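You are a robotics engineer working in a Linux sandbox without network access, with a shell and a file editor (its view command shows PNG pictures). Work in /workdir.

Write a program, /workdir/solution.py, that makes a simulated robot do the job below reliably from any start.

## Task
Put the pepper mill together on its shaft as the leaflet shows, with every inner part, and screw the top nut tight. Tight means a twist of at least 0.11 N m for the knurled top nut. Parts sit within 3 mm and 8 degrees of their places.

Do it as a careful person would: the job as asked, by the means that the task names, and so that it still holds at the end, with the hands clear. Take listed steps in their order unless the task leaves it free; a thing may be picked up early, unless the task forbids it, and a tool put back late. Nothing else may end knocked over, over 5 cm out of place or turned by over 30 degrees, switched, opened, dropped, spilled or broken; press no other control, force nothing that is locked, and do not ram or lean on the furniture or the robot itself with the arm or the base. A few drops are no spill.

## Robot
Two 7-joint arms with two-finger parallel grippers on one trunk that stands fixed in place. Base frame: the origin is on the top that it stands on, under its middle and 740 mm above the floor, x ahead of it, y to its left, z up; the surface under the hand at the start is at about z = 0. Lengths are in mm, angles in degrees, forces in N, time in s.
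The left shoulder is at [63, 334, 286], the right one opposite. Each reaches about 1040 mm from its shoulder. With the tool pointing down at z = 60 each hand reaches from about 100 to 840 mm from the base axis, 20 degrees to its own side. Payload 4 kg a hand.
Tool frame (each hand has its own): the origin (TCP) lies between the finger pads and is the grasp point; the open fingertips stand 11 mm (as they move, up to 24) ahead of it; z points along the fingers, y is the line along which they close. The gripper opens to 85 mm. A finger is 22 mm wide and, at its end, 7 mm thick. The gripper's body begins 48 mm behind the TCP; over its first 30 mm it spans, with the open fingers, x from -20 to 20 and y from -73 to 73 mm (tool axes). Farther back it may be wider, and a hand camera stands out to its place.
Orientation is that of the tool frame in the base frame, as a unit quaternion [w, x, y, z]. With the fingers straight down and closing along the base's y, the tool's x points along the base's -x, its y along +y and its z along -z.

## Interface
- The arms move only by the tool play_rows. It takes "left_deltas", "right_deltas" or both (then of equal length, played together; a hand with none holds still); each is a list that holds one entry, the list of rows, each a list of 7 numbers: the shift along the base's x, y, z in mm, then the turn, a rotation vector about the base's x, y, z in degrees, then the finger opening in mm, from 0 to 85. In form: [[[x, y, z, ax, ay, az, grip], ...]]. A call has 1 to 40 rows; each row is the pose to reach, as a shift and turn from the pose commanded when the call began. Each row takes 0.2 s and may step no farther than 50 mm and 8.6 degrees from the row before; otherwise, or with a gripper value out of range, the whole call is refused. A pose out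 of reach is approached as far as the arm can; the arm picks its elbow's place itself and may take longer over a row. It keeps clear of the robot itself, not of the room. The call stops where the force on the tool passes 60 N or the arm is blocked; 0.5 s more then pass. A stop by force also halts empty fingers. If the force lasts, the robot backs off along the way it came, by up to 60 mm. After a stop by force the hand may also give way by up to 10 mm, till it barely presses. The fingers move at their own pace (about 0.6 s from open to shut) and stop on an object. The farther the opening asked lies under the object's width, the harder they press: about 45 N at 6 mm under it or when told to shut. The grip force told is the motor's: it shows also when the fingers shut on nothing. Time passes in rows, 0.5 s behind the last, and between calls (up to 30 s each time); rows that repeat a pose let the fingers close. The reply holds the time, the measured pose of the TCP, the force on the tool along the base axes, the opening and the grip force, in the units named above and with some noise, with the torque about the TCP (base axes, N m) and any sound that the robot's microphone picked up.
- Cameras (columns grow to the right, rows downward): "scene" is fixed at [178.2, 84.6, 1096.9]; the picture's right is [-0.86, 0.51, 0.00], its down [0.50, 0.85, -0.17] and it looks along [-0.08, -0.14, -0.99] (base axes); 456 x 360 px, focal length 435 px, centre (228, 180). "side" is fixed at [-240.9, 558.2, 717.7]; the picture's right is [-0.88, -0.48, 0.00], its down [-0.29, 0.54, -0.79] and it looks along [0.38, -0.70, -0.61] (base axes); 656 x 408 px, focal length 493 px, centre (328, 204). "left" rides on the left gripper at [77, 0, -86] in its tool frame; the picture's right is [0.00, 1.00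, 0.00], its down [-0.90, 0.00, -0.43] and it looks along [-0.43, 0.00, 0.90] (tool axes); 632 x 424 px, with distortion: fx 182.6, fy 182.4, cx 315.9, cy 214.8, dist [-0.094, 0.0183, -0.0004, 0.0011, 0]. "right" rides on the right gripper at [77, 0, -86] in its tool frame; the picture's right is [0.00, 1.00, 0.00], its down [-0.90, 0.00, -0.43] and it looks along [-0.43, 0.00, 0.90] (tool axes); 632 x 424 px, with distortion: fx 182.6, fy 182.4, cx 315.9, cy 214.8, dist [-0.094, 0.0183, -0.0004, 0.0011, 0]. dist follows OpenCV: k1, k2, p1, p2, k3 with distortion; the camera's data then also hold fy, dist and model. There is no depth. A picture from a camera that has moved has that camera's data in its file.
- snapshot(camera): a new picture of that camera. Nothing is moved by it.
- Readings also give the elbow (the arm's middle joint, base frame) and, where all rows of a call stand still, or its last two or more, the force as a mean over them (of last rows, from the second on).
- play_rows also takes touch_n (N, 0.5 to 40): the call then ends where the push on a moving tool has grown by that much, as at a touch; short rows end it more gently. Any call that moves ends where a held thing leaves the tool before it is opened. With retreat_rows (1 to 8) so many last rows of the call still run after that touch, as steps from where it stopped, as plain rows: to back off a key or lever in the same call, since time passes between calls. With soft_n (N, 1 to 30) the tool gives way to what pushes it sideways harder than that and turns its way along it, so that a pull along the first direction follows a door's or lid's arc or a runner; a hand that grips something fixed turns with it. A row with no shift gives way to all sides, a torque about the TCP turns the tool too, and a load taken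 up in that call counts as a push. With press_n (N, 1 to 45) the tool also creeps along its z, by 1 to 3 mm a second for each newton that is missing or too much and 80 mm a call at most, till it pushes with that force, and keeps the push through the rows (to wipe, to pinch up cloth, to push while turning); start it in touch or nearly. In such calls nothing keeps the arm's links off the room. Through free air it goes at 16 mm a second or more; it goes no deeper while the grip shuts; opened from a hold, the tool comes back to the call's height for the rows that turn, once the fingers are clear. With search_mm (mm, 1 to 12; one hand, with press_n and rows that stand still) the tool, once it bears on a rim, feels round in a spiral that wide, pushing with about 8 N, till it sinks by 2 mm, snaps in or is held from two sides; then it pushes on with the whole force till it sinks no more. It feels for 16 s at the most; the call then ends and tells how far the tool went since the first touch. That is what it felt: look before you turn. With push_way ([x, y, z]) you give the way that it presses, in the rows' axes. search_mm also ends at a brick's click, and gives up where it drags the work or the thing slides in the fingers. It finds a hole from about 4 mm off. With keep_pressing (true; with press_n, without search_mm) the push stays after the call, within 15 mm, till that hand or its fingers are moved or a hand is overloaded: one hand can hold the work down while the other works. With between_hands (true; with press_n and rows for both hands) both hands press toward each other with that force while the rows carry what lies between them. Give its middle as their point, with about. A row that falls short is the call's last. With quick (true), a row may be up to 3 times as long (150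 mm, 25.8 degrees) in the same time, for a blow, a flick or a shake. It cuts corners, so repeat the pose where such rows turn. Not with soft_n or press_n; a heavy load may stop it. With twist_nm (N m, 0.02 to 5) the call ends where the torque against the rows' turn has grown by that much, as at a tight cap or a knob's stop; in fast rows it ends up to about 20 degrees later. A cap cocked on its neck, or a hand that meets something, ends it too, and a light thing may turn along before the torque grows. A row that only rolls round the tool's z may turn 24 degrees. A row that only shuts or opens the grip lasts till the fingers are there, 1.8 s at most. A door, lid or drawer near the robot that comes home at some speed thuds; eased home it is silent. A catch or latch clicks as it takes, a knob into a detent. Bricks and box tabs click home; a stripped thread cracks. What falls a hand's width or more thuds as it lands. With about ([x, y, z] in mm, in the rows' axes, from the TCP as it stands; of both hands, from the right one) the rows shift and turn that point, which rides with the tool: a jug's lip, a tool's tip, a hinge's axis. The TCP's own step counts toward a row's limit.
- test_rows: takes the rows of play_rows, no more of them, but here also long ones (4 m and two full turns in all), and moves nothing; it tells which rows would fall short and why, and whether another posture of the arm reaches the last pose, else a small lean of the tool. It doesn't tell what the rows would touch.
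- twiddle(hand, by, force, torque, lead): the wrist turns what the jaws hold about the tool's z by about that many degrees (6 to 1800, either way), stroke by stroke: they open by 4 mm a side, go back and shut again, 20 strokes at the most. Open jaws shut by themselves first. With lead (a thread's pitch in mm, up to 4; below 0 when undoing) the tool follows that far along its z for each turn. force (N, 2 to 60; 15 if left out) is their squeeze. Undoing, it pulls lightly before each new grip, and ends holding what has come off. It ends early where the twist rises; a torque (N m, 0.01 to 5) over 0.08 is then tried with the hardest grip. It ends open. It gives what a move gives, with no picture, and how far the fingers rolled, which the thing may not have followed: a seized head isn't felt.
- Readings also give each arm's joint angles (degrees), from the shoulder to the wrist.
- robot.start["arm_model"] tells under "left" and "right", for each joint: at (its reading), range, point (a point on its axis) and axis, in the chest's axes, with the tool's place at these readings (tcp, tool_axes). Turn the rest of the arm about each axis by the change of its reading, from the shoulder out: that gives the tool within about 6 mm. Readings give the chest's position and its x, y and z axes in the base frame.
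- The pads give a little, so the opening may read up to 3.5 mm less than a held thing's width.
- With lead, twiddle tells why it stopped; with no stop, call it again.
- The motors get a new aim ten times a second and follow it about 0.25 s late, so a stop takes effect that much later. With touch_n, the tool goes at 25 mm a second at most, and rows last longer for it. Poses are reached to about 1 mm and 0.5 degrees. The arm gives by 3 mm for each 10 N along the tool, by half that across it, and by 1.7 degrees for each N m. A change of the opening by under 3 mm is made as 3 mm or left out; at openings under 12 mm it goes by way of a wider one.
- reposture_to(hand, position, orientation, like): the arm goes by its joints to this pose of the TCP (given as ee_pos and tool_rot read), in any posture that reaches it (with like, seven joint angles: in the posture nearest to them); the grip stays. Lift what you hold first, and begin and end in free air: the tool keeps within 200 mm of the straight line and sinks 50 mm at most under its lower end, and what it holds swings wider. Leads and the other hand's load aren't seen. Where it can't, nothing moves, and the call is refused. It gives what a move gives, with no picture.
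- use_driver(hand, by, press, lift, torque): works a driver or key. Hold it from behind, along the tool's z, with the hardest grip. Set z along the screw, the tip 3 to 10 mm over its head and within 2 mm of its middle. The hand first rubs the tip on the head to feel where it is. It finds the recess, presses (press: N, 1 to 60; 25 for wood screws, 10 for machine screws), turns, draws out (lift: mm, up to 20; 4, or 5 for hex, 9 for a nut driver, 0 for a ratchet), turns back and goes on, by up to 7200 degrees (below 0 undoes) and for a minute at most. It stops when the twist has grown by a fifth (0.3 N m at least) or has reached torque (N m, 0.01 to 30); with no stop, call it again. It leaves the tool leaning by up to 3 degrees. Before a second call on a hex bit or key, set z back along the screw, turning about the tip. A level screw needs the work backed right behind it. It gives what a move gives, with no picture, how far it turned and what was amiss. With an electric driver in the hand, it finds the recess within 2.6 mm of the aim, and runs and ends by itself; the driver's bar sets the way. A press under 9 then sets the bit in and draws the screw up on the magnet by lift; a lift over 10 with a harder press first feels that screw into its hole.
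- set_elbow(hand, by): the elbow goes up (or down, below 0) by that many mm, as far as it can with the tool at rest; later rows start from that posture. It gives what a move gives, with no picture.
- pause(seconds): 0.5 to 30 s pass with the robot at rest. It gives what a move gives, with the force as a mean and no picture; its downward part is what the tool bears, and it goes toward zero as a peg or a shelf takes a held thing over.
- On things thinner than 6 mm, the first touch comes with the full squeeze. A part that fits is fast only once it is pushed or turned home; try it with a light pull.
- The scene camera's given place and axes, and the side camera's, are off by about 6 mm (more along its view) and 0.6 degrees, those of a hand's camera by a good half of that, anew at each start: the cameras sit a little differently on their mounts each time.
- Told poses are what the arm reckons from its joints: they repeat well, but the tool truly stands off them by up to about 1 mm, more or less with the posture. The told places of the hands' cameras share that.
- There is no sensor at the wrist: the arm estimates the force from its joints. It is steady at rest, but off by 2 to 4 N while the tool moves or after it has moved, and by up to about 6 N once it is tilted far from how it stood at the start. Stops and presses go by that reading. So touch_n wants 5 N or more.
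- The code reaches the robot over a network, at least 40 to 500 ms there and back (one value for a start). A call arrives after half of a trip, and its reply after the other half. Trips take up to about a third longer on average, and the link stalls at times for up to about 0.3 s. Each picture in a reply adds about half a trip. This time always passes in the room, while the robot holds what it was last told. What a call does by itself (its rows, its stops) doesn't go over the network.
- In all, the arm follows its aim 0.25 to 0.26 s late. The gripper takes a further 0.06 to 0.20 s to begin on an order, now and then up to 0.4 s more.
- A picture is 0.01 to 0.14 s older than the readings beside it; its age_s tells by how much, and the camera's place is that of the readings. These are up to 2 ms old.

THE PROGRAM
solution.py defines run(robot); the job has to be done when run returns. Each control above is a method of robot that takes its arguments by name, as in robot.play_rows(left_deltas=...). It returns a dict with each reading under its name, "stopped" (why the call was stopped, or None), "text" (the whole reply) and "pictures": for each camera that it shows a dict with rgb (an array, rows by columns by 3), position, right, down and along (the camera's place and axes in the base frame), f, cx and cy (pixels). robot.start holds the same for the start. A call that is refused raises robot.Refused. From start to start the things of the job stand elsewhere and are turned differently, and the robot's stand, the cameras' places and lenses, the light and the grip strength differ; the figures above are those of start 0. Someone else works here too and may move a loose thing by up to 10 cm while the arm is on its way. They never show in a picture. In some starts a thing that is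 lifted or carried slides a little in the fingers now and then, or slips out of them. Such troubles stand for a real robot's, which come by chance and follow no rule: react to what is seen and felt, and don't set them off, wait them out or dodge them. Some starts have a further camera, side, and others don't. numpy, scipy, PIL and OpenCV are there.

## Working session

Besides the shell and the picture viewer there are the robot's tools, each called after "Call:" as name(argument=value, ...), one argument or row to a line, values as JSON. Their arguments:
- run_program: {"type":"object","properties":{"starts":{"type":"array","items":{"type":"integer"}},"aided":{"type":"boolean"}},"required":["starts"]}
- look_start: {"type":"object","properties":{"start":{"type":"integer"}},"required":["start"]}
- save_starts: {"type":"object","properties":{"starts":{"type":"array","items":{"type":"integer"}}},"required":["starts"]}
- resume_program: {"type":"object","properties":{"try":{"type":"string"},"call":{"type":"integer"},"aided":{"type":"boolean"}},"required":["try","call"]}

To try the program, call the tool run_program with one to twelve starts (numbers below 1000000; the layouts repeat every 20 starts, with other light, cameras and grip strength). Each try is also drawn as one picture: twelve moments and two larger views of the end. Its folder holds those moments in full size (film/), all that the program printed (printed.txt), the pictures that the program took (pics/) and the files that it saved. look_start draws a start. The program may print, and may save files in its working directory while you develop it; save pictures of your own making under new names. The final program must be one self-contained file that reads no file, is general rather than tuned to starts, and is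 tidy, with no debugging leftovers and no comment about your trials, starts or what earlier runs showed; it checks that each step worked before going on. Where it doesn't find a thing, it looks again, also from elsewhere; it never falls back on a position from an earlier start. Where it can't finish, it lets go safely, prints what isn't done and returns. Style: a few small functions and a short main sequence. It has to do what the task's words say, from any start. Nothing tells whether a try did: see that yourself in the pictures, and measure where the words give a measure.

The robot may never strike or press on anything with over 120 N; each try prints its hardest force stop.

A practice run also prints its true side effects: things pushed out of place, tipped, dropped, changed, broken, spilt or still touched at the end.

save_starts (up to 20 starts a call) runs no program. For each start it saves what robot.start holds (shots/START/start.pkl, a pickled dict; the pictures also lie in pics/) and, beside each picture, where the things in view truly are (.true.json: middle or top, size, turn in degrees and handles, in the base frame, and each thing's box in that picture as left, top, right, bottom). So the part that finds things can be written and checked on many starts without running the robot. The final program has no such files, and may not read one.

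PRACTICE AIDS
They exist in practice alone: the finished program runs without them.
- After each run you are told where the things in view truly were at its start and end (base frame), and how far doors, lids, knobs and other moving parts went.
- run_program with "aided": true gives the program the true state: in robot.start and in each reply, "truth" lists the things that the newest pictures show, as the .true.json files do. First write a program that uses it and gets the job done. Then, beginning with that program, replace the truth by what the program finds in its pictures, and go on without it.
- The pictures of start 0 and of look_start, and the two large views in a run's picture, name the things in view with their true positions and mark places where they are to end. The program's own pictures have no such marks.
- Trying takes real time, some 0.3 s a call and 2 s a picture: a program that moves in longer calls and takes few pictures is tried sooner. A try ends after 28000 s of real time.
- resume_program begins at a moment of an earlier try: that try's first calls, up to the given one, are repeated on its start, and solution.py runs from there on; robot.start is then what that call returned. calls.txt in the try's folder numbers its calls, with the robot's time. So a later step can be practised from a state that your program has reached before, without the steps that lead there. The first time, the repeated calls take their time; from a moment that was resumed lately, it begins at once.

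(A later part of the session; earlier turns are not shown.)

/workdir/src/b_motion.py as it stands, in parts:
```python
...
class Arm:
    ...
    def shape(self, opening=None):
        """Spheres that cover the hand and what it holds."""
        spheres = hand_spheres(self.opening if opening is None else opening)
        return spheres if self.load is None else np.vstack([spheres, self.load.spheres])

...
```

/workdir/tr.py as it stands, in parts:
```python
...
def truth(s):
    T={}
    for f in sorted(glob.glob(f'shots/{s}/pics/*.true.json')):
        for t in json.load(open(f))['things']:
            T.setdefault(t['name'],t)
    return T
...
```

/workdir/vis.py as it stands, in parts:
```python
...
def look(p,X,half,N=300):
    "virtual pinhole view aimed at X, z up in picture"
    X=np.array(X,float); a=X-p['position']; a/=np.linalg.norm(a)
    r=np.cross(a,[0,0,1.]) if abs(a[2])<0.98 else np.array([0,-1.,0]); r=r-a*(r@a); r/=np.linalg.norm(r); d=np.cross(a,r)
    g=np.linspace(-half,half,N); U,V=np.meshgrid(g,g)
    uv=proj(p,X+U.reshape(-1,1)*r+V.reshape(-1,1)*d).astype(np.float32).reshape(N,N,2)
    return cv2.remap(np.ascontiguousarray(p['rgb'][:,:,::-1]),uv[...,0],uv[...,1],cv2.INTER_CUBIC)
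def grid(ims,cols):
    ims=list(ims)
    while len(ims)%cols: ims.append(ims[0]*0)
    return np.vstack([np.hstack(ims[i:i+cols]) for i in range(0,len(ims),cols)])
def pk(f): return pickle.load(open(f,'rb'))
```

```bash
cd /workdir && cat src/a_head.py src/b_motion.py
```

```text
"""Puts the pepper mill together on its shaft and screws the top nut tight.

Lengths are in mm and angles in degrees, in the robot's base frame.
"""
from collections import namedtuple

import cv2
import numpy as np
from scipy.optimize import least_squares
from scipy.spatial.transform import Rotation

UP = np.array([0.0, 0.0, 1.0])
CAMERA = np.array([77.0, 0.0, -86.0])
TRAVEL_Z = 215.0


class Trouble(Exception):
    """A step did not work."""


# ---------------------------------------------------------------- geometry and clearance

def attitude(yaw, lean=0.0):
    """The tool pointing down, turned by yaw; with a lean above 0 its camera is on the upper side."""
    angles = np.stack(np.broadcast_arrays(yaw, np.add(lean, 180.0)), axis=-1)
    return Rotation.from_euler("ZY", angles, degrees=True)


def fingertip(opening):
    """How far the fingertips stand ahead of the TCP."""
    return 24.0 - 0.9 * (57.0 - np.sqrt(57.0 ** 2 - (opening / 2 - 4.7) ** 2))


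def hand_spheres(opening):
    """Spheres (x, y, z, radius; tool frame) that cover the gripper, its cameras and the wrist."""
    y, tip = opening / 2, fingertip(opening)
    half = [(x, y + 3.5, tip - back, 3.5) for x in (-7.5, 0, 7.5) for back in (3.5, 12)]
    half += [(x, *rest) for x in (-6, 6) for rest in (
        (y + 6, tip - 24, 6), (y + 15, tip - 42, 13), (0.6 * y + 30, tip - 62, 13), (0.3 * y + 47, tip - 86, 13))]
    half += [(0, 20, -68, 20), (56, 24, -155, 27), (-44, 6, -94, 17), (80, 4, -95, 22)]
    axis = [(0, 0, z, r) for z, r in ((-112, 40), (-150, 42), (-190, 46), (-230, 48), (-270, 48))]
    return np.array(half + [(x, -y, z, r) for x, y, z, r in half] + axis)


def cylinder_gaps(points, cylinders):
    """Distances from points to upright cylinders (x, y, radius, bottom, top), along a new last axis."""
    x, y, radius, bottom, top = np.array(cylinders, np.float32).T
    p = points[..., None].astype(np.float32)
    out = np.hypot(p[..., 0, :] - x, p[..., 1, :] - y) - radius
    up = np.maximum(bottom - p[..., 2, :], p[..., 2, :] - top)
    return np.hypot(np.maximum(out, 0), np.maximum(up, 0)) + np.minimum(np.maximum(out, up), 0)


def leaflet_gap(points, leaflet):
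    """Distance from points to the leaflet: a wedge behind its front edge (x, y of the middle, heading)."""
    x, y, heading = leaflet
    back, side, z = np.moveaxis((points - [x, y, 0]) @ Rotation.from_euler("z", heading, degrees=True).as_matrix(), -1, 0)
    return np.max([0.5 * z - 0.866 * back, back - 200, np.abs(side) - 210, z - 270], axis=0) - 8


POST = [(0, 0, 52, 0, 38), (0, 0, 36, 0, 80), (0, 0, 16, 0, 1100), (-75, 0, 32, 78, 118),
        (-35, 0, 30, 78, 100), (30, 0, 29, 78, 100), (60, 13, 18, 78, 100), (60, -13, 18, 78, 100)]


class Chain:
    """An arm's kinematics, for many postures at once."""

    def __init__(self, model, chest):
        self.at, self.range = np.array(model["at"]), np.array(model["range"])
        self.axis = np.array(model["axis"]) / np.linalg.norm(model["axis"], axis=1)[:, None]
        self.point, self.tcp = np.add(model["point"], chest), np.add(model["tcp"], chest)
        self.tool = Rotation.from_matrix(np.transpose(model["tool_axes"])).as_matrix()

    def forward(self, q):
        """TCPs, tool axes, joint points and joint axes of the postures q."""
        turn, shift, points, axes = np.tile(np.eye(3), (len(q), 1, 1)), 0.0, [], []
        for i in range(7):
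            points.append(turn @ self.point[i] + shift)
            axes.append(turn @ self.axis[i])
            turn = turn @ Rotation.from_rotvec(np.outer(q[:, i] - self.at[i], self.axis[i]), degrees=True).as_matrix()
            shift = points[-1] - turn @ self.point[i]
        return turn @ self.tcp + shift, turn @ self.tool, np.stack(points, 1), np.stack(axes, 1)

    def solve(self, tcp, axes, q=None):
        """Postures with the elbow up (or near q) for these poses, and which of them get there."""
        rounds = 30 if q is None else 8
        if q is None:
            x, y, _ = (tcp - 309 * axes[:, :, 2] - self.point[0]).T
            q = np.tile([0.0, 25, 0, 110, 0, 45, 0], (len(axes), 1))
            q[:, 0] = np.degrees(np.arctan2(y, x)) * self.axis[0, 2]
        for _ in range(rounds):
            at, tool, points, joints = self.forward(q)
            miss = np.c_[(tcp - at) / 200, Rotation.from_matrix(axes @ tool.transpose(0, 2, 1)).as_rotvec()]
            jacobian = np.concatenate([np.cross(joints, at[:, None] - points) / 200, joints], 2)
            weighted = jacobian * np.array([1, 1, 0.05, 1, 1, 1, 3])[:, None]
            square = weighted.transpose(0, 2, 1) @ jacobian + 1e-3 * np.eye(6)
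            step = np.degrees(weighted @ np.linalg.solve(square, miss[..., None]))[..., 0]
            q = q + step / np.maximum(1, np.abs(step).max(1) / 25)[:, None]
            q[:, 6] = (q[:, 6] + 180) % 360 - 180
            q[:, :6] = np.clip(q[:, :6], self.range[:6, 0] + 3, self.range[:6, 1] - 3)
        return q, (np.linalg.norm(miss, axis=1) < 0.005) & (np.abs(q[:, 6]) < 160)

    def spheres(self, q, hand):
        """Centres and radii of spheres that cover the hand, the forearm and the upper arm."""
        tcp, tool, points, _ = self.forward(q)
        links = [points[:, a] + k * (points[:, b] - points[:, a])
                 for a, b, ks in ((5, 3, np.arange(0, 1, 0.2)), (3, 1, np.arange(0, 0.9, 0.12))) for k in ks]
        centres = np.concatenate([tcp[:, None] + hand[:, :3] @ tool.transpose(0, 2, 1), np.stack(links, 1)], 1)
        return centres, np.r_[hand[:, 3], np.full(len(links), 52.0)]


# ---------------------------------------------------------------- an arm

class Arm:
    """One arm with its gripper and camera."""

    def __init__(self, cell, name):
        self.cell, self.name, self.side = cell, name, 1 if name == "left" else -1
        self.chain = Chain(cell.state["arm_model"][name], cell.state["chest position"])
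        self.opening, self.load, self.mount = 85.0, None, np.zeros(6)

    def read(self, what):
        return np.array(self.cell.state[f"{self.name}_{what}"], float)

    @property
    def tcp(self):
        return self.read("ee_pos")

    @property
    def turn(self):
        return Rotation.from_quat(np.roll(self.read("tool_rot"), -1))

    def shape(self, opening=None):
        """Spheres that cover the hand and what it holds."""
        spheres = hand_spheres(self.opening if opening is None else opening)
        return spheres if self.load is None else np.vstack([spheres, self.load.spheres])

    def clearance(self, q, shape, skip=None):
        """The least gap, for each posture, between the arm and all around it."""
        centres, radii = self.chain.spheres(q, shape)
        other = self.cell.other(self)
        others, other_radii = other.chain.spheres(other.read("joint angles")[None], other.shape())
        balls = [(x, y, 0.9 * r, z - 0.7 * r, z + 0.7 * r) for (x, y, z), r in zip(others[0], other_radii) if r > 18]
        gaps = cylinder_gaps(centres, self.cell.obstacles(skip) + balls + [(*other.chain.point[0, :2], 48, 0, 335)]).min(-1)
        gaps = np.minimum(gaps, leaflet_gap(centres, self.cell.leaflet))
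        gaps = np.minimum(gaps, centres[..., 2] + np.where(centres[..., 2] > radii, 8, 0))
        own = cylinder_gaps(centres[:, :len(shape)], [(*self.chain.point[0, :2], 48, 0, 335)])[..., 0]
        return np.minimum((gaps - radii).min(1), (own - shape[:, 3]).min(1))

    def rows(self, poses):
        """Rows that lead from the present pose through the poses (TCP, turn, opening)."""
        tcp, turn = self.tcp, self.turn
        return [[*map(float, p - tcp), *map(float, (r * turn.inv()).as_rotvec(degrees=True)), float(opening)]
                for p, r, opening in poses]

    def play(self, poses, **options):
        """Follows the poses; returns why the arm was stopped, or None."""
        for first in range(0, len(poses), 40):
            part = poses[first:first + 40]
            stopped = self.cell.call("play_rows", **{f"{self.name}_deltas": [self.rows(part)]}, **options)
            self.opening = part[-1][2]
            if stopped:
                return stopped

    def line(self, tcp=None, turn=None, opening=None, step=30.0, hold=1):
        """Poses along a straight line from the present pose."""
        shift = np.zeros(3) if tcp is None else tcp - self.tcp
        spin = np.zeros(3) if turn is None else (turn * self.turn.inv()).as_rotvec()
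        count = int(max(np.linalg.norm(shift) / step, np.linalg.norm(spin) / np.radians(7))) + 1
        return [(self.tcp + k * shift, Rotation.from_rotvec(k * spin) * self.turn, self.opening if opening is None else opening)
                for k in np.minimum(np.arange(1, count + hold + 1) / count, 1)]

    def move(self, tcp=None, turn=None, opening=None, step=30.0, hold=1, **options):
        return self.play(self.line(tcp, turn, opening, step, hold), **options)

    def settle(self, tcp, turn):
        """Moves to a pose nearby and trims what is left of the error."""
        for _ in range(4):
            stopped = self.move(tcp, turn, step=15.0, hold=2)
            if stopped:
                raise Trouble(stopped)
            if np.linalg.norm(self.tcp - tcp) < 0.3:
                return

    def route(self, goal):
        """Postures that lead clear of everything from the present one to goal."""
        start, shape = self.read("joint angles"), self.shape()
        ends = np.array([start, goal])
        need = min(15.0, self.clearance(ends, shape).min() - 2)
        floor = self.chain.forward(ends)[0][:, 2].min() - 15
        vias = (start + goal) / 2 + np.random.default_rng(0).normal(size=(300, 7)) * np.outer(
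            np.linspace(0, 1, 300), [60, 30, 10, 35, 15, 25, 50])
        for via in np.clip(vias, self.chain.range[:, 0] + 5, self.chain.range[:, 1] - 5):
            path = np.vstack([np.linspace(start, via, 25), np.linspace(via, goal, 25)[1:]])
            if self.chain.forward(path)[0][:, 2].min() > floor and self.clearance(path, shape).min() >= need:
                return start, via, goal
        raise Trouble(f"no free way for the {self.name} arm")

    def travel(self, goal, opening=None):
        """Takes the arm to the posture goal."""
        opening = self.opening if opening is None else opening
        start, via, goal = self.route(goal)
        tcps, tools, _, _ = self.chain.forward(np.vstack([np.linspace(start, via, 200), np.linspace(via, goal, 200)]))
        turns = Rotation.from_matrix(tools)
        effort = np.cumsum(np.r_[0, np.maximum(np.linalg.norm(np.diff(tcps, axis=0), axis=1) / 38,
                                               (turns[1:] * turns[:-1].inv()).magnitude() / np.radians(7))])
        picks = np.searchsorted(effort, np.linspace(0, effort[-1], int(effort[-1]) + 2)[1:] - 1e-9)
        stopped = self.play([(tcps[i], turns[i], opening) for i in [*picks, picks[-1], picks[-1]]])
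        astray = np.abs(self.read("joint angles") - goal)
        if stopped:
            raise Trouble(stopped)
        if astray[[1, 3, 4, 5]].max() > 15 or astray[6] > 15 or np.linalg.norm(self.tcp - tcps[-1]) > 8:
            self.cell.call("reposture_to", hand=self.name, position=tcps[-1].tolist(),
                           orientation=np.roll(turns[-1].as_quat(), 1).tolist(), like=goal.tolist())

    def choose(self, paths, axes, cost, shape, skip=None):
        """Ranks tool paths (candidates, waypoints, 3) with their tool axes by cost and clearance.

        Returns (score, candidate, first posture) for each that the arm can follow, the best first.
        """
        alive, first, q, gap = np.arange(len(paths)), None, None, np.full(len(paths), np.inf)
        for k in range(paths.shape[1]):
            before = q
            q, reached = self.chain.solve(paths[alive, k], axes[alive], q)
            first = q if first is None else first
            if before is not None:
                reached &= np.abs(q - before).max(1) < 45
            gap[alive] = np.minimum(gap[alive], self.clearance(q, shape, skip))
            keep = reached & (gap[alive] > 0)
            alive, q = alive[keep], q[keep]
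            first = first[keep]
            if not len(alive):
                return []
        strain = np.maximum(np.abs(q[:, [3, 5, 6]]) - [135, 100, 130], 0).sum(1) + np.maximum(30 - q[:, 3], 0)
        way = np.abs(first - self.read("joint angles")).max(1)
        score = cost[alive] + 150 / (gap[alive] + 1) + 0.3 * strain + 0.01 * way
        return [(score[i], alive[i], first[i]) for i in np.argsort(score)]

    def park(self):
        """Takes the arm out to its own side."""
        q, _ = self.chain.solve(np.array([[150.0, 780 * self.side, 400]]), attitude([150 * self.side]).as_matrix())
        if self.tcp[1] * self.side < 700:
            q[0, 6] = np.clip(self.read("joint angles")[6], -90, 90)
            self.travel(q[0])

    def hover(self, point, height, yaw=None):
        """Takes the camera to that height straight over the point; tells whether it could."""
        yaws = np.arange(0.0, 360.0, 15.0)
        turns = attitude(yaws)
        paths = (np.r_[point[:2], height] - turns.apply(CAMERA))[:, None]
        cost = np.zeros(len(yaws)) if yaw is None else np.abs((yaws - yaw + 180) % 360 - 180) / 5
        self.cell.other(self).park()
        ways = self.choose(paths, turns.as_matrix(), cost, self.shape())
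        if ways:
            self.travel(ways[0][2])
        return bool(ways)
```

```bash
cd /workdir && cat cal0.py exp2.py e4.py e6.py vis.py tr.py
```

```text
from scipy.optimize import least_squares
def proj(p,X):
    X=np.array(X,float)-p['position']
    x=X@p['right']/(X@p['along']); y=X@p['down']/(X@p['along'])
    if 'dist' in p:
        k1,k2,p1,p2,k3=p['dist']; r2=x*x+y*y; g=1+k1*r2+k2*r2*r2+k3*r2**3
        x,y=x*g+2*p1*x*y+p2*(r2+2*x*x), y*g+p1*(r2+2*y*y)+2*p2*x*y
    return np.stack([p['cx']+p['f']*x,p['cy']+p.get('fy',p['f'])*y],-1)
def rect(p,c,z,half,res):
    g=np.arange(-half,half+res/2,res); X,Y=np.meshgrid(c[0]+g,c[1]+g)
    uv=proj(p,np.stack([X,Y,0*X+z],-1)).astype(np.float32)
    return cv2.remap(p['rgb'].astype(np.float32),uv[...,0],uv[...,1],cv2.INTER_CUBIC)
def circ(p,c,z,radii,reach=6,res=0.25):
    half=max(radii)+reach+2
    im=rect(p,c,z,half,res); im=np.sqrt(np.clip(im,0,None))
    gx=cv2.Sobel(im,cv2.CV_32F,1,0); gy=cv2.Sobel(im,cv2.CV_32F,0,1)
    a=np.linspace(0,2*np.pi,72,endpoint=False); n=int(reach/res); m=(im.shape[0]-1)/2; S=0
    for r in radii:
        for t in a:
            M=np.float32([[1,0,m-n+r/res*np.cos(t)],[0,1,m-n+r/res*np.sin(t)]])
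            w=lambda g:cv2.warpAffine(g,M,(2*n+1,2*n+1),flags=cv2.INTER_LINEAR|cv2.WARP_INVERSE_MAP)
            S=S+np.sqrt(np.linalg.norm(w(gx)*np.cos(t)+w(gy)*np.sin(t),axis=2))
    j,i=np.unravel_index(S[1:-1,1:-1].argmax(),(2*n-1,2*n-1)); j+=1;i+=1
    sub=lambda a,b,c:(a-c)/(2*(a-2*b+c))
    return np.array([c[0]+(i-n+sub(*S[j,i-1:i+2]))*res,c[1]+(j-n+sub(*S[j-1:j+2,i]))*res,z]),S[j,i]/72/len(radii)
def corr(p,x):
    A=np.array([p['right'],p['down'],p['along']]); q=dict(p)
    q['position']=p['position']+x[:3]@A
    q['right'],q['down'],q['along']=Rot.from_rotvec(x[3:6],degrees=True).as_matrix().T@A
    return q
import pickle
Load=namedtuple('Load','spheres')
SIZE={'foot':(27,18),'cone':(11,16),'ring':(16.5,18),'spring':(6.5,18),'body':(26,92),'collar':(25.5,10),'bush':(16,17),'disc':(15,9),'head':(26,40),'collet':(10.5,8),'nut':(10.5,18)}
class Cell:
    def __init__(s,robot):
        s.robot=robot; s.state=dict(robot.start); s.pos={}; s.yaw={}
        for t in robot.start['truth']:
            n=t['name'].split()[-1]
            if n in SIZE: s.pos[n]=np.array([*t['centre'][:2],0.]); s.yaw[n]=t['yaw']
            if n=='leaflet':
                h=t['yaw']+90; s.leaflet=(t['centre'][0]-96*np.cos(np.radians(h)),t['centre'][1]-96*np.sin(np.radians(h)),h)
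        s.arms=[Arm(s,'left'),Arm(s,'right')]
    def other(s,a): return s.arms[a is s.arms[0]]
    def call(s,name,**k):
        r=getattr(s.robot,name)(**k); s.state.update(r); s.reply=r
        extra=[l for l in r['text'].split('\n') if not l.startswith(('t:','left_','right_','chest','left joints','right joints','taken'))]
        if extra: print('      >>',name,[e.split('; the commanded')[0] for e in extra])
        return r['stopped']
    def obstacles(s,skip=None):
        o=list(POST)
        for n,p in s.pos.items():
            if n!=skip: o.append((p[0],p[1],SIZE[n][0],p[2],p[2]+SIZE[n][1]))
        if skip!='foot': o.append((*s.pos['foot'][:2],5,0,159))
        return o
    def truth(s,*names):
        for t in s.state['truth']:
            if t['name'].split()[-1] in names: print('      truth',t['name'],t['centre'],t['yaw'],t['tilt'],t['foot_top_z'])
def picture(arm,name=None):
    arm.cell.call('snapshot',camera=arm.name); p=arm.cell.reply['pictures'][arm.name]
    if name:
        p['tcp']=arm.tcp;p['R']=arm.turn.as_matrix();p['w']=arm.read('grip_width');p['truth']=arm.cell.state['truth'];p['mount']=arm.mount
        pickle.dump(p,open(name+'.pkl','wb'))
    return corr(p,arm.mount)
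CIRC={'foot':(18,[17.5,25.5]),'ring':(18,[12,16]),'collet':(8,[3.5,9.5]),'cone':(16,[8]),'collar':(10,[17,25]),'bush':(17,[4.5,16]),'disc':(9,[15]),'spring':(18,[4.7,6.5]),'body':(92,[13,16.5]),'head':(40,[4.5]),'nut':(11,[10.5])}
def calibrate(arm):
    c=arm.cell; c.other(arm).park(); obs=[]; names=['foot','ring','collet','cone','collar','bush','disc']
    for yaw,at in ((0,[260,-60,260]),(90,[160,-60,200]),(180,[160,60,260]),(270,[260,60,200]),(270,[200,-80,200])):
        q,ok=arm.chain.solve(np.array([at])*[1.,arm.side,1],attitude([yaw*arm.side]).as_matrix()); arm.travel(q[0]); c.call('pause',seconds=0.5)
        p=picture(arm)
        for k,n in enumerate(names):
            z,rs=CIRC[n]; uv=proj(p,c.pos[n]+z*UP)
            if 20<uv[0]<612 and 15<uv[1]<240:
                X,sc=circ(p,c.pos[n],z,rs,reach=7); obs.append((p,k,proj(p,X)))
    def res(x):
        r=[(proj(corr(p,x),[*x[6+2*k:8+2*k],CIRC[names[k]][0]])-uv) for p,k,uv in obs]
        return np.r_[np.ravel(r)/0.2,x[:3]/3,x[3:6]/0.3]
    s=least_squares(res,np.r_[np.zeros(6),np.ravel([c.pos[n][:2] for n in names])],loss='soft_l1')
    arm.mount=s.x[:6]; print('mount',arm.name,s.x[:6].round(3),len(obs),np.median(abs(s.fun))*.2)
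Rot=Rotation; np.set_printoptions(suppress=True,precision=2)
GRIP={'foot':(6,125),'cone':(22,1.5),'ring':(33,7),'spring':(13,7),'body':(33,79),'collar':(51,1.5),'bush':(32,8),'disc':(30,1.5),'head':(52,10),'collet':(21,1.5),'nut':(21,2)}
def pick(c,n):
  for attempt in range(3):
    d,tipz=GRIP[n]; op=min(85,d+18); z=tipz+fingertip(d); P=c.pos[n]+z*UP
    yaws=np.arange(0,360,15.); R=attitude(yaws); paths=np.array([[P*[1,1,0]+h*UP for h in np.linspace(max(215,z+130),z,6)]]*len(yaws))
    for a in sorted(c.arms,key=lambda a:-np.linalg.norm(a.chain.point[0,:2]-P[:2])):
        c.other(a).park()
        r=a.choose(paths,R.as_matrix(),0*yaws,hand_spheres(op),n)
        if r: break
    sc,i,q=r[0]; print('pick',n,a.name,yaws[i],round(sc,1))
    a.travel(q,op); a.settle(P+(SIZE[n][1]-tipz+15 if n!='foot' else 50)*UP,R[i]); p=picture(a,'pre_'+n)
    X,s=circ(p,c.pos[n],*CIRC[n]); print('   seen',X.round(1),round(s,1),'truth',c.pos[n])
    P=np.r_[X[:2],z]; a.settle(P+10*UP,R[i]); a.settle(P,R[i])
    a.move(opening=max(0,d-8),hold=4); print('   width',a.read('grip_width'),a.read('grip_force'),a.tcp,a.read('wrist_force'))
    picture(a,'grip_'+n)
    if n=='foot':
        a.move(P+25*UP,R[i]); a.move(np.array([230,-0,z+25]),R[i]); c.truth(n); a.move(np.array([230,0,z+3]),R[i]); a.move(np.array([230,0,z-1]),R[i],step=1.5,touch_n=5); a.move(opening=30,hold=4); a.move(np.array([230,0,230]),R[i]); picture(a); c.truth(n)
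        c.pos['foot']=np.array([230.,0,0]); return
    if a.move(paths[i,0],R[i]):
        picture(a); c.truth(n); c.pos[n]=np.array([[*t['centre'][:2],0.] for t in c.state['truth'] if t['name'].endswith(n)][0]); continue
    a.load=Load(np.array([[0,0,z-h,SIZE[n][0]] for h in np.linspace(SIZE[n][0]*.6,SIZE[n][1],3)])); del c.pos[n]
    picture(a,'lift_'+n); c.truth(n)
    return a,z,yaws[i]
def fit(c,n,a,z,yaw0,seat):
    F=c.pos['foot']; yaws=np.arange(0,360,15.)
    if n in('cone','disc'): yaws=(yaw0+c.yaw['foot']-c.yaw[n]+np.arange(4)*90.)%360
    if n=='nut': yaws=np.array([90.*a.side])
    R=attitude(yaws); paths=np.array([[F+(z+h)*UP for h in (200,170)]]*len(yaws))
    sc,i,q=a.choose(paths,R.as_matrix(),0*yaws,hand_spheres(a.opening),'foot')[0]
    a.travel(q); R=R[i]; off=R.apply(CAMERA)*[1,1,0]
    a.settle(F+(z+170)*UP-off,R); p=picture(a,'tip_'+n)
    X,s=circ(p,a.foot,159,[2.2],reach=1.5); print('   tip',X.round(2),round(s,1),a.foot.round(2))
    T=a.foot*[1,1,0]
    a.settle(T+(z+162)*UP,R); picture(a,'over_'+n); print('   over',a.tcp,a.read('wrist_force'))
    low=max(seat+z-2,114)
    st=a.move(T+low*UP,R,step=3,touch_n=6); print('   down',a.tcp,'bottom',round(a.tcp[2]-z,1),a.read('wrist_force')); picture(a,'down_'+n); c.truth(n,'foot')
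    if n=='nut': return
    a.move(opening=GRIP[n][0]+14,hold=4); a.load=None
    a.move(T+225*UP,R); picture(a,'up_'+n); c.truth(n,'foot')
def run(robot):
    c=Cell(robot)
    for a in c.arms: calibrate(a)

    for a in c.arms:
        c.other(a).park(); R=attitude(90*a.side); q,_=a.chain.solve((c.pos['foot']+200*UP-R.apply(CAMERA)*[1,1,0])[None],R.as_matrix()[None]); a.travel(q[0]); c.call('pause',seconds=.5)
        a.foot=circ(picture(a,'foot_'+a.name),c.pos['foot'],*CIRC['foot'])[0]; print('foot',a.foot)
    c.yaw['foot']=[t['yaw'] for t in c.state['truth'] if t['name'].endswith('foot')][0]
    for n,seat in (('cone',9),('ring',9),('spring',25),('body',18),('collar',94),('bush',100),('disc',112),('head',100),('collet',140),('nut',145)):
        r=pick(c,n); fit(c,n,*r,seat)
    print(r[0].name)
GRIP={'foot':(6,118),'cone':(22,1.5),'ring':(33,7),'spring':(13,7),'body':(33,79),'collar':(51,1.5),'bush':(32,8),'disc':(30,1.5),'head':(52,10),'collet':(21,1.5),'nut':(21,2)}
SURVEY=[((300,70),300,180),((135,20),340,0),((10,135),300,60),((180,210),350,270),((300,300),300,90),((200,450),320,150)]
def grips(n,P):
    d,tz=GRIP[n]; yaws,leans=[g.ravel() for g in np.meshgrid(np.arange(0,360,15.),[0,15,-15,30,-30,45,-45.])]
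    R=attitude(yaws,leans); tip=fingertip(d); l=np.radians(leans)
    at=np.c_[-np.clip(leans*.35,-9,9),0*l,0*l+tip-1]
    T=P-R.apply(at); T[:,2]=tz+11*abs(np.sin(l))+tip*np.cos(l)
    ax=R.as_matrix(); back=T-70*ax[:,:,2]; top=back.copy(); top[:,2]=np.maximum(215,T[:,2]+90)
    return np.stack([top,(top+back)/2,back,T-45*ax[:,:,2],T-22*ax[:,:,2],T],1),R,yaws,leans
def run(robot):
    c=Cell(robot)
    for k in('scene','side','left','right'):
        if k in robot.start['pictures']: pickle.dump(dict(robot.start['pictures'][k],truth=robot.start['truth']),open(f'start_{k}.pkl','wb'))
    if not hasattr(c,'leaflet'): c.leaflet=(-170,0,180)
    for a in c.arms:
        a.move(np.array([min(a.tcp[0],380),a.tcp[1],max(a.tcp[2],340)]))
    for a in sorted(c.arms,key=lambda a:-a.side*a.tcp[1]): a.park()
    c.call('snapshot',camera='scene'); pickle.dump(dict(c.reply['pictures']['scene'],truth=c.state['truth']),open('parked_scene.pkl','wb'))
    def upd():
        for t in c.state['truth']:
            n=t['name'].split()[-1]
            if n in SIZE:
                if n in c.pos and np.linalg.norm(c.pos[n][:2]-t['centre'][:2])>2: print('MOVED',n,c.pos[n],t['centre'],c.state['t'])
                c.pos[n]=np.array([*t['centre'][:2],0.])
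    for a in c.arms:
        for k,((x,y),h,yaw) in enumerate(SURVEY):
            ok=a.hover(np.array([x,y*a.side]),h,yaw*a.side)
            if ok: picture(a,f'sv_{a.name}{k}'); upd()
            else: print('no view',a.name,k)
    for n in sorted(c.pos,key=lambda n:c.pos[n][1]):
        paths,R,yaws,leans=grips(n,c.pos[n]); op=min(85,GRIP[n][0]+16); best=[]
        for a in c.arms:
            b=c.other(a); keep=c.state[b.name+'_joint angles']
            c.state[b.name+'_joint angles']=b.chain.solve(np.array([[150.0, 780 * b.side, 400]]), attitude([150 * b.side]).as_matrix())[0][0]
            best+=[(sc+(3 if b.tcp[1]*b.side<700 else 0),i,q,a) for sc,i,q in a.choose(paths,R.as_matrix(),np.where(leans==0,0,20+abs(leans)*.3+5*(leans<0)),hand_spheres(op),n)]
            c.state[b.name+'_joint angles']=keep
        if not best: print('NO GRIP',n,c.pos[n]); continue
        sc,i,q,a=min(best,key=lambda b:b[0]); c.other(a).park(); a.travel(q,op)
        poses=[(p,R[i],op) for p in paths[i,1:]]
        r=robot.test_rows(**{a.name+'_deltas':[a.rows(poses)]})['text']
        print(n,c.pos[n][:2],a.name,yaws[i],leans[i],round(sc,1),len(best),'' if r.startswith('every') else r)
        picture(a,'hi_'+n); was=c.pos[n].copy(); upd()
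        if np.linalg.norm(was-c.pos[n])<3 and r.startswith('every'):
            a.move(paths[i,2],R[i]); a.move(paths[i,3],R[i],hold=2); picture(a,'lo_'+n); upd(); a.move(paths[i,2],R[i]); a.move(paths[i,0],R[i])
        if n=='foot':
            for k,h in enumerate((330,290)):
                if a.hover(c.pos[n],h): picture(a,f'axis{k}')
import pickle,cv2,numpy as np,glob,json
def proj(p,X):
    X=np.atleast_2d(np.array(X,float))-p['position']
    x=X@p['right']/(X@p['along']); y=X@p['down']/(X@p['along'])
    if 'dist' in p:
        k1,k2,p1,p2,k3=p['dist']; r2=x*x+y*y; g=1+k1*r2+k2*r2*r2+k3*r2**3
        x,y=x*g+2*p1*x*y+p2*(r2+2*x*x), y*g+p1*(r2+2*y*y)+2*p2*x*y
    return np.c_[p['cx']+p['f']*x,p['cy']+p.get('fy',p['f'])*y]
def look(p,X,half,N=300):
    "virtual pinhole view aimed at X, z up in picture"
    X=np.array(X,float); a=X-p['position']; a/=np.linalg.norm(a)
    r=np.cross(a,[0,0,1.]) if abs(a[2])<0.98 else np.array([0,-1.,0]); r=r-a*(r@a); r/=np.linalg.norm(r); d=np.cross(a,r)
    g=np.linspace(-half,half,N); U,V=np.meshgrid(g,g)
    uv=proj(p,X+U.reshape(-1,1)*r+V.reshape(-1,1)*d).astype(np.float32).reshape(N,N,2)
    return cv2.remap(np.ascontiguousarray(p['rgb'][:,:,::-1]),uv[...,0],uv[...,1],cv2.INTER_CUBIC)
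def grid(ims,cols):
    ims=list(ims)
    while len(ims)%cols: ims.append(ims[0]*0)
    return np.vstack([np.hstack(ims[i:i+cols]) for i in range(0,len(ims),cols)])
def pk(f): return pickle.load(open(f,'rb'))
import json,glob,pickle
def truth(s):
    T={}
    for f in sorted(glob.glob(f'shots/{s}/pics/*.true.json')):
        for t in json.load(open(f))['things']:
            T.setdefault(t['name'],t)
    return T
if __name__=='__main__':
  for s in range(20):
    d=pickle.load(open(f'shots/{s}/start.pkl','rb'))
    print('---',s,d['left_ee_pos'],d['right_ee_pos'],d['chest position'],list(d['pictures']), d['arm_model']['left']['point'][1])
    for n,t in truth(s).items():
        print('   ',n,t['centre'],t['size'],t['yaw'],t['tilt'],{k:v for k,v in t.items() if k not in('name','centre','size','yaw','tilt','box','foot_top_z')})
```

View /workdir/runs/010_start3/film.png

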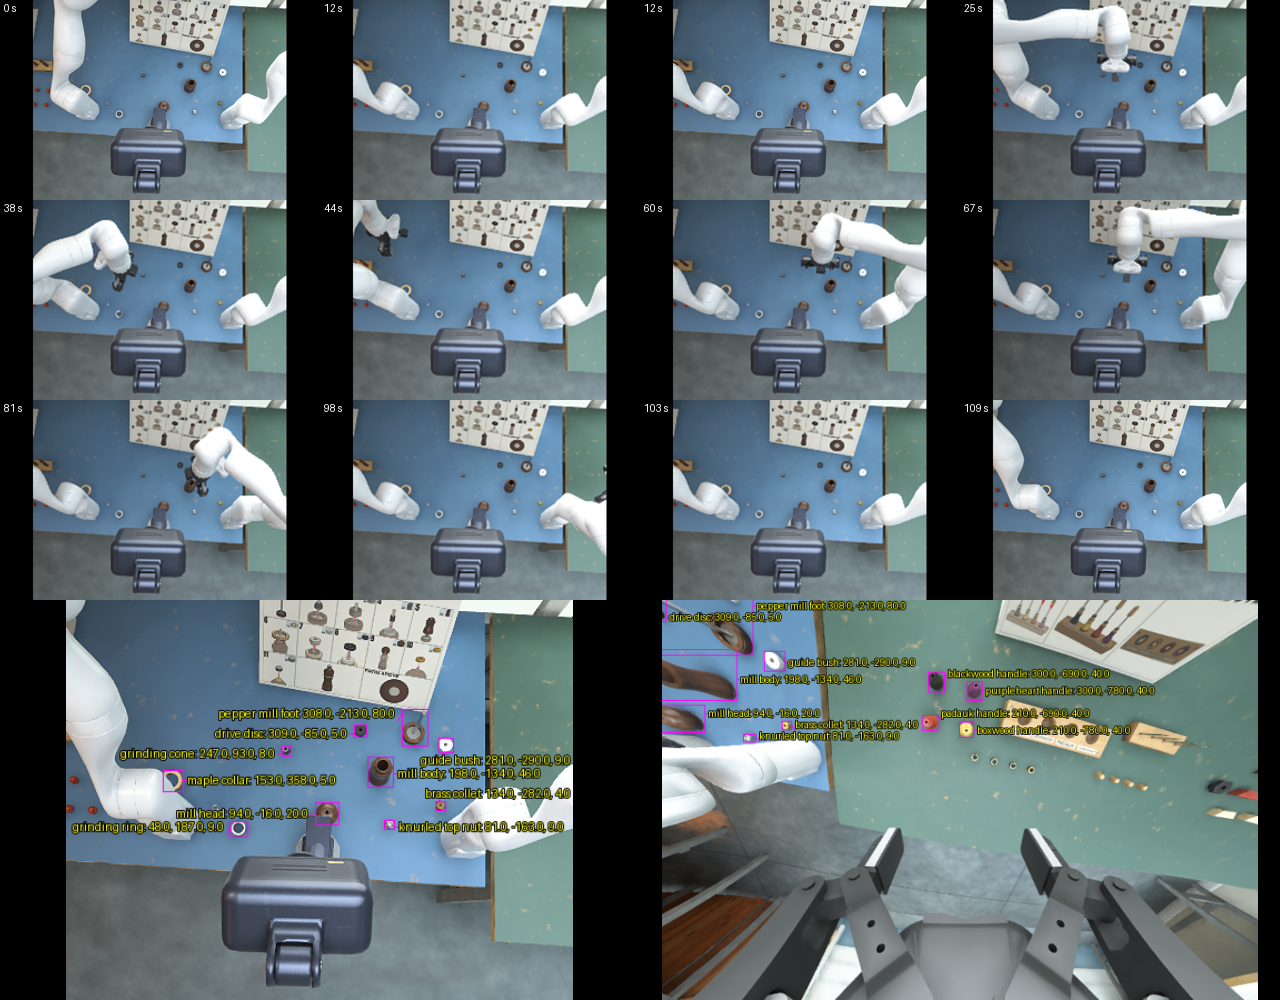

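```bash
cd /workdir && ls runs runs/010_start3 runs/010_start3/film && cat runs/010_start3/printed.txt | cut -c1-300 && tail -5 runs/010_start3/calls.txt | cut -c1-400
```

```text
runs:
002_start1
003_start1
004_start18
005_start18
006_start18
007_start12
008_start12
009_start18
010_start14
010_start16
010_start3
010_start8

runs/010_start3:
calls.txt
film
film.png
parked_scene.pkl
pics
printed.txt
solution.py
start_left.pkl
start_right.pkl
start_scene.pkl
start_side.pkl
sv_left0.pkl
sv_left1.pkl
sv_left2.pkl
sv_left3.pkl
sv_left4.pkl
sv_left5.pkl
sv_right0.pkl
sv_right1.pkl
sv_right2.pkl
sv_right3.pkl
sv_right4.pkl
sv_right5.pkl

runs/010_start3/film:
00_0s.png
01_12s.png
02_12s.png
03_25s.png
04_38s.png
05_44s.png
06_60s.png
07_67s.png
08_81s.png
09_98s.png
10_103s.png
11_109s.png
      >> play_rows ['stops so far: 1, the hardest at 64 N', 'stopped in row 24 (left hand): the force on the tool passed its limit at 64 N (the readings are from after the stop)']
Traceback (most recent call last):
  File "solution.py", line 374, in run
    sc,i,q,a=min(best,key=lambda b:b[0]); c.other(a).park(); a.travel(q,op)
                                                             ~~~~~~~~^^^^^^
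  File "solution.py", line 211, in travel
    raise Trouble(stopped)
<run_path>.Trouble: stopped in row 24 (left hand): the force on the tool passed its limit at 64 N (the readings are from after the stop); the commanded pose is now the measured one
34 97.7 s play_rows
35 100.2 s reposture_to
36 100.3 s snapshot
37 103.4 s play_rows
38 108.9 s play_rows
```

```bash
cd /workdir && cat t.py | head -80; python3 -c "
from vis import *
for k in ('start_side','sv_left5','sv_left4'):
    p=pk('runs/010_start3/'+k+'.pkl'); cv2.imwrite('v/'+k+'.png',p['rgb'][:,:,::-1]); print(k,p['position'],p['along'])
from tr import truth
for n,t in truth(3).items(): print(n,t['centre'],t['size'],t['yaw'])
"; python3 -c "
import cv2,numpy as np
a=cv2.imread('/workdir/v/start_side.png');b=cv2.imread('/workdir/v/sv_left5.png');c=cv2.imread('/workdir/runs/010_start3/film/11_109s.png');print(a.shape,b.shape,c.shape)
H=np.zeros((900,1400,3),np.uint8);H[:a.shape[0],:a.shape[1]]=a;H[:424,700:700+632]=b;H[440:440+c.shape[0],:c.shape[1]]=c;cv2.imwrite('/workdir/v/a.png',H)"
```

```text
import numpy as np, cv2, pickle
from scipy.spatial.transform import Rotation as Rot
DOWN = Rot.from_quat([0,1,0,0])
def rot_of(q): return Rot.from_quat([q[1],q[2],q[3],q[0]])
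def quat_of(r):
    x,y,z,w=r.as_quat(); return [float(w),float(x),float(y),float(z)]
def down(yaw=0,pitch=0): return Rot.from_euler('z',yaw,degrees=True)*Rot.from_euler('y',-pitch,degrees=True)*DOWN
class Hand:
    def __init__(s,robot,name):
        s.r=robot; s.n=name; s.last=robot.start; s.grip=min(85,robot.start[name+'_grip_width'])
    @property
    def p(s): return np.array(s.last[s.n+'_ee_pos'],float)
    @property
    def R(s): return rot_of(s.last[s.n+'_tool_rot'])
    @property
    def F(s): return np.array(s.last[s.n+'_wrist_force'],float)
    @property
    def w(s): return s.last[s.n+'_grip_width']
    def rows(s,rows,**k):
        s.last=s.r.play_rows(**{s.n+'_deltas':[[[float(v) for v in r] for r in rows]]},**k)
        s.grip=rows[-1][6]
        if s.last['stopped']: print('   stopped:',s.last['stopped'])
        return s.last
    def move(s,p=None,R=None,grip=None,step=40,hold=0,**k):
        d=np.zeros(3) if p is None else np.array(p,float)-s.p
        rv=np.zeros(3) if R is None else (R*s.R.inv()).as_rotvec(degrees=True)
        g=s.grip if grip is None else grip
        n=max(1,int(np.ceil(max(np.linalg.norm(d)/step,np.linalg.norm(rv)/8))))
        rows=[[*(d*i/n),*(rv*i/n),g] for i in list(range(1,n+1))+[n]*hold]
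        return s.rows(rows,**k)
    def snap(s,cam=None):
        return s.r.snapshot(camera=cam or s.n)
def save(name,pic):
    cv2.imwrite(name+'.png',pic['rgb'][:,:,::-1]); pickle.dump(pic,open(name+'.pkl','wb'))
from scipy.optimize import least_squares
def proj(p,X):
    X=np.array(X,float)-p['position']
    x=X@p['right']/(X@p['along']); y=X@p['down']/(X@p['along'])
    if 'dist' in p:
        k1,k2,p1,p2,k3=p['dist']; r2=x*x+y*y; g=1+k1*r2+k2*r2*r2+k3*r2**3
        x,y=x*g+2*p1*x*y+p2*(r2+2*x*x), y*g+p1*(r2+2*y*y)+2*p2*x*y
    return np.stack([p['cx']+p['f']*x,p['cy']+p.get('fy',p['f'])*y],-1)
def rect(p,c,z,half,res):
    g=np.arange(-half,half+res/2,res); X,Y=np.meshgrid(c[0]+g,c[1]+g)
    uv=proj(p,np.stack([X,Y,0*X+z],-1)).astype(np.float32)
    return cv2.remap(p['rgb'].astype(np.float32),uv[...,0],uv[...,1],cv2.INTER_CUBIC)
def circ(p,c,z,radii,reach=6,res=0.25):
    half=max(radii)+reach+2
    im=rect(p,c,z,half,res); im=np.sqrt(np.clip(im,0,None))
    gx=cv2.Sobel(im,cv2.CV_32F,1,0); gy=cv2.Sobel(im,cv2.CV_32F,0,1)
    a=np.linspace(0,2*np.pi,72,endpoint=False); n=int(reach/res); m=(im.shape[0]-1)/2; S=0
    for r in radii:
        for t in a:
            M=np.float32([[1,0,m-n+r/res*np.cos(t)],[0,1,m-n+r/res*np.sin(t)]])
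            w=lambda g:cv2.warpAffine(g,M,(2*n+1,2*n+1),flags=cv2.INTER_LINEAR|cv2.WARP_INVERSE_MAP)
            S=S+np.sqrt(np.linalg.norm(w(gx)*np.cos(t)+w(gy)*np.sin(t),axis=2))
    j,i=np.unravel_index(S[1:-1,1:-1].argmax(),(2*n-1,2*n-1)); j+=1;i+=1
    sub=lambda a,b,c:(a-c)/(2*(a-2*b+c))
    return np.array([c[0]+(i-n+sub(*S[j,i-1:i+2]))*res,c[1]+(j-n+sub(*S[j-1:j+2,i]))*res,z]),S[j,i]/72/len(radii)
def corr(p,x):
    A=np.array([p['right'],p['down'],p['along']]); q=dict(p)
    q['position']=p['position']+x[:3]@A
    q['right'],q['down'],q['along']=Rot.from_rotvec(x[3:6],degrees=True).as_matrix().T@A
    return q
np.set_printoptions(precision=2,suppress=True,linewidth=150)
d='runs/005_start18/'
P={n:pickle.load(open(d+n+'.pkl','rb')) for n in 'c0 c1 c2 c3 d0 d1 d2 d3'.split()}
LM={'foot':([265,93],18,[17.5,25.5]),'ring':([195,20],18,[12,16]),'collet':([298,-61],8,[3.5,9.5]),'cone':([183,147],16,[8]),'collar':([96,192],10,[17,25]),'tip':([265,93],159,[2.2])}
obs=[]
for n,p in P.items():
    for k,(l,(c,z,rs)) in enumerate(LM.items()):
        uv=proj(p,[*c,z])
        if not(20<uv[0]<612 and 15<uv[1]<240): continue
        X,s=circ(p,c,z,rs,reach=4 if l=='tip' else 7); obs.append((p,k,proj(p,X),n,l,X,s))
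def res(x):
    r=[(proj(corr(p,x),[*x[6+2*k:8+2*k],list(LM.values())[k][1]])-uv) for p,k,uv,*_ in obs]
    return np.r_[np.ravel(r)/0.2,x[:3]/3,x[3:6]/0.3]
s=least_squares(res,np.r_[np.zeros(6),np.ravel([v[0] for v in LM.values()])],loss='soft_l1')
print(s.x)
for o,r in zip(obs,s.fun[:-6].reshape(-1,2)*0.2): print(o[3],o[4],o[5],round(float(o[6]),2),r)
start_side [ 541.   384.9 1017.5] [-0.3726 -0.3059 -0.8761]
sv_left5 [199.2 449.8 320.3] [-0.375   0.2128 -0.9023]
sv_left4 [299.9 300.  300.2] [-1.000e-04  4.329e-01 -9.014e-01]
pepper mill foot [308.0, -213.0, 80.0] [54.0, 54.0, 159.0] -57.0
grinding cone [247.0, 93.0, 8.0] [22.0, 22.0, 16.0] 99.0
grinding ring [48.0, 187.0, 9.0] [33.0, 33.0, 18.0] -153.0
mill spring [94.0, 246.0, 9.0] [13.0, 13.0, 18.0] 153.0
mill body [198.0, -134.0, 46.0] [52.0, 52.0, 92.0] 170.0
maple collar [153.0, 358.0, 5.0] [51.0, 51.0, 10.0] 148.0
guide bush [281.0, -290.0, 9.0] [32.0, 32.0, 17.0] -8.0
drive disc [309.0, -85.0, 5.0] [30.0, 30.0, 9.0] 24.0
mill head [94.0, -16.0, 20.0] [52.0, 52.0, 40.0] -26.0
brass collet [134.0, -282.0, 4.0] [21.0, 21.0, 8.0] -128.0
knurled top nut [81.0, -163.0, 9.0] [21.0, 21.0, 18.0] 60.0
leaflet [486.0, -48.0, 133.0] [420.0, 193.0, 265.0] -97.0
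blackwood handle [300.0, -690.0, 40.0] [34.0, 34.0, 80.0] 90.0
purpleheart handle [300.0, -780.0, 40.0] [34.0, 34.0, 80.0] 90.0
padauk handle [210.0, -690.0, 40.0] [34.0, 34.0, 80.0] 90.0
boxwood handle [210.0, -780.0, 40.0] [34.0, 34.0, 80.0] 90.0
(408, 656, 3) (424, 632, 3) (400, 640, 3)
```

View /workdir/v/a.png

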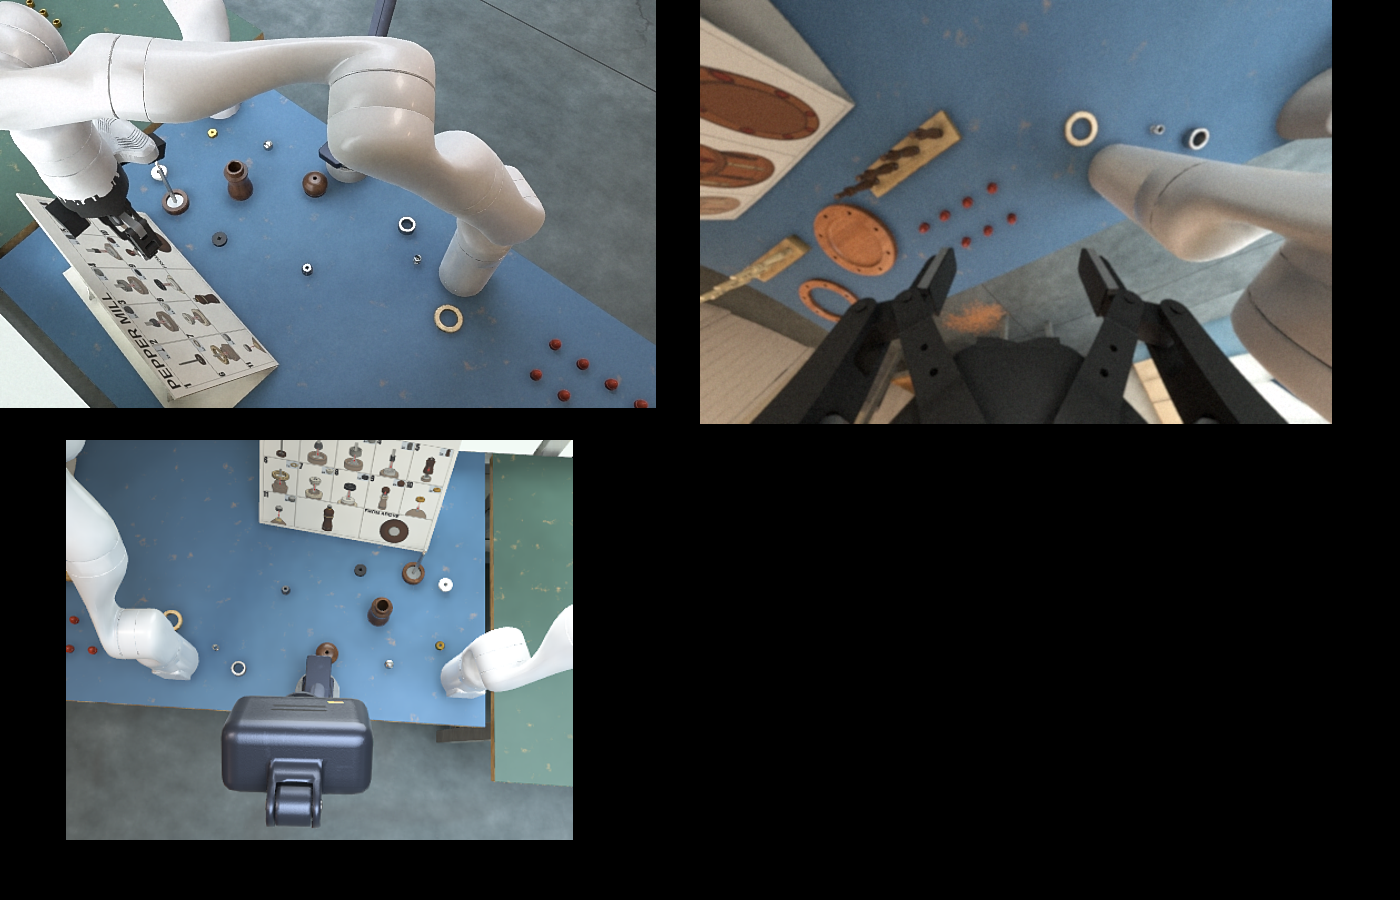

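```bash
cd /workdir
cat > t.py <<'E'
from vis import *
names='foot cone ring spring body collar bush disc head collet nut'.split()
ims=[]
for s in (8,14):
  for kind in ('hi','lo'):
    for n in names:
        try: p=pk(f'runs/010_start{s}/{kind}_{n}.pkl')
        except: ims.append(np.zeros((140,140,3),np.uint8)); continue
        T=[t for t in p['truth'] if t['name'].endswith(n)]
        if not T: ims.append(np.zeros((140,140,3),np.uint8)); continue
        t=T[0]; ims.append(look(p,t['centre'],max(t['size'])*.75+4,140))
for s in (3,16,8,14):
    P=[pk(f) for f in sorted(glob.glob(f'runs/010_start{s}/sv_*.pkl'))]
    for n in names:
        best=None
        for p in P:
            for t in p['truth']:
                if t['name'].endswith(n):
                    d=np.linalg.norm(np.array(t['centre'])-p['position'])
                    if best is None or d<best[0]: best=(d,p,t)
        ims.append(look(best[1],best[2]['centre'],max(best[2]['size'])*.75+4,140) if best else np.zeros((140,140,3),np.uint8))
cv2.imwrite('v/a.png',grid(ims,11))
E
python3 t.py
```

```text
(no output)
```

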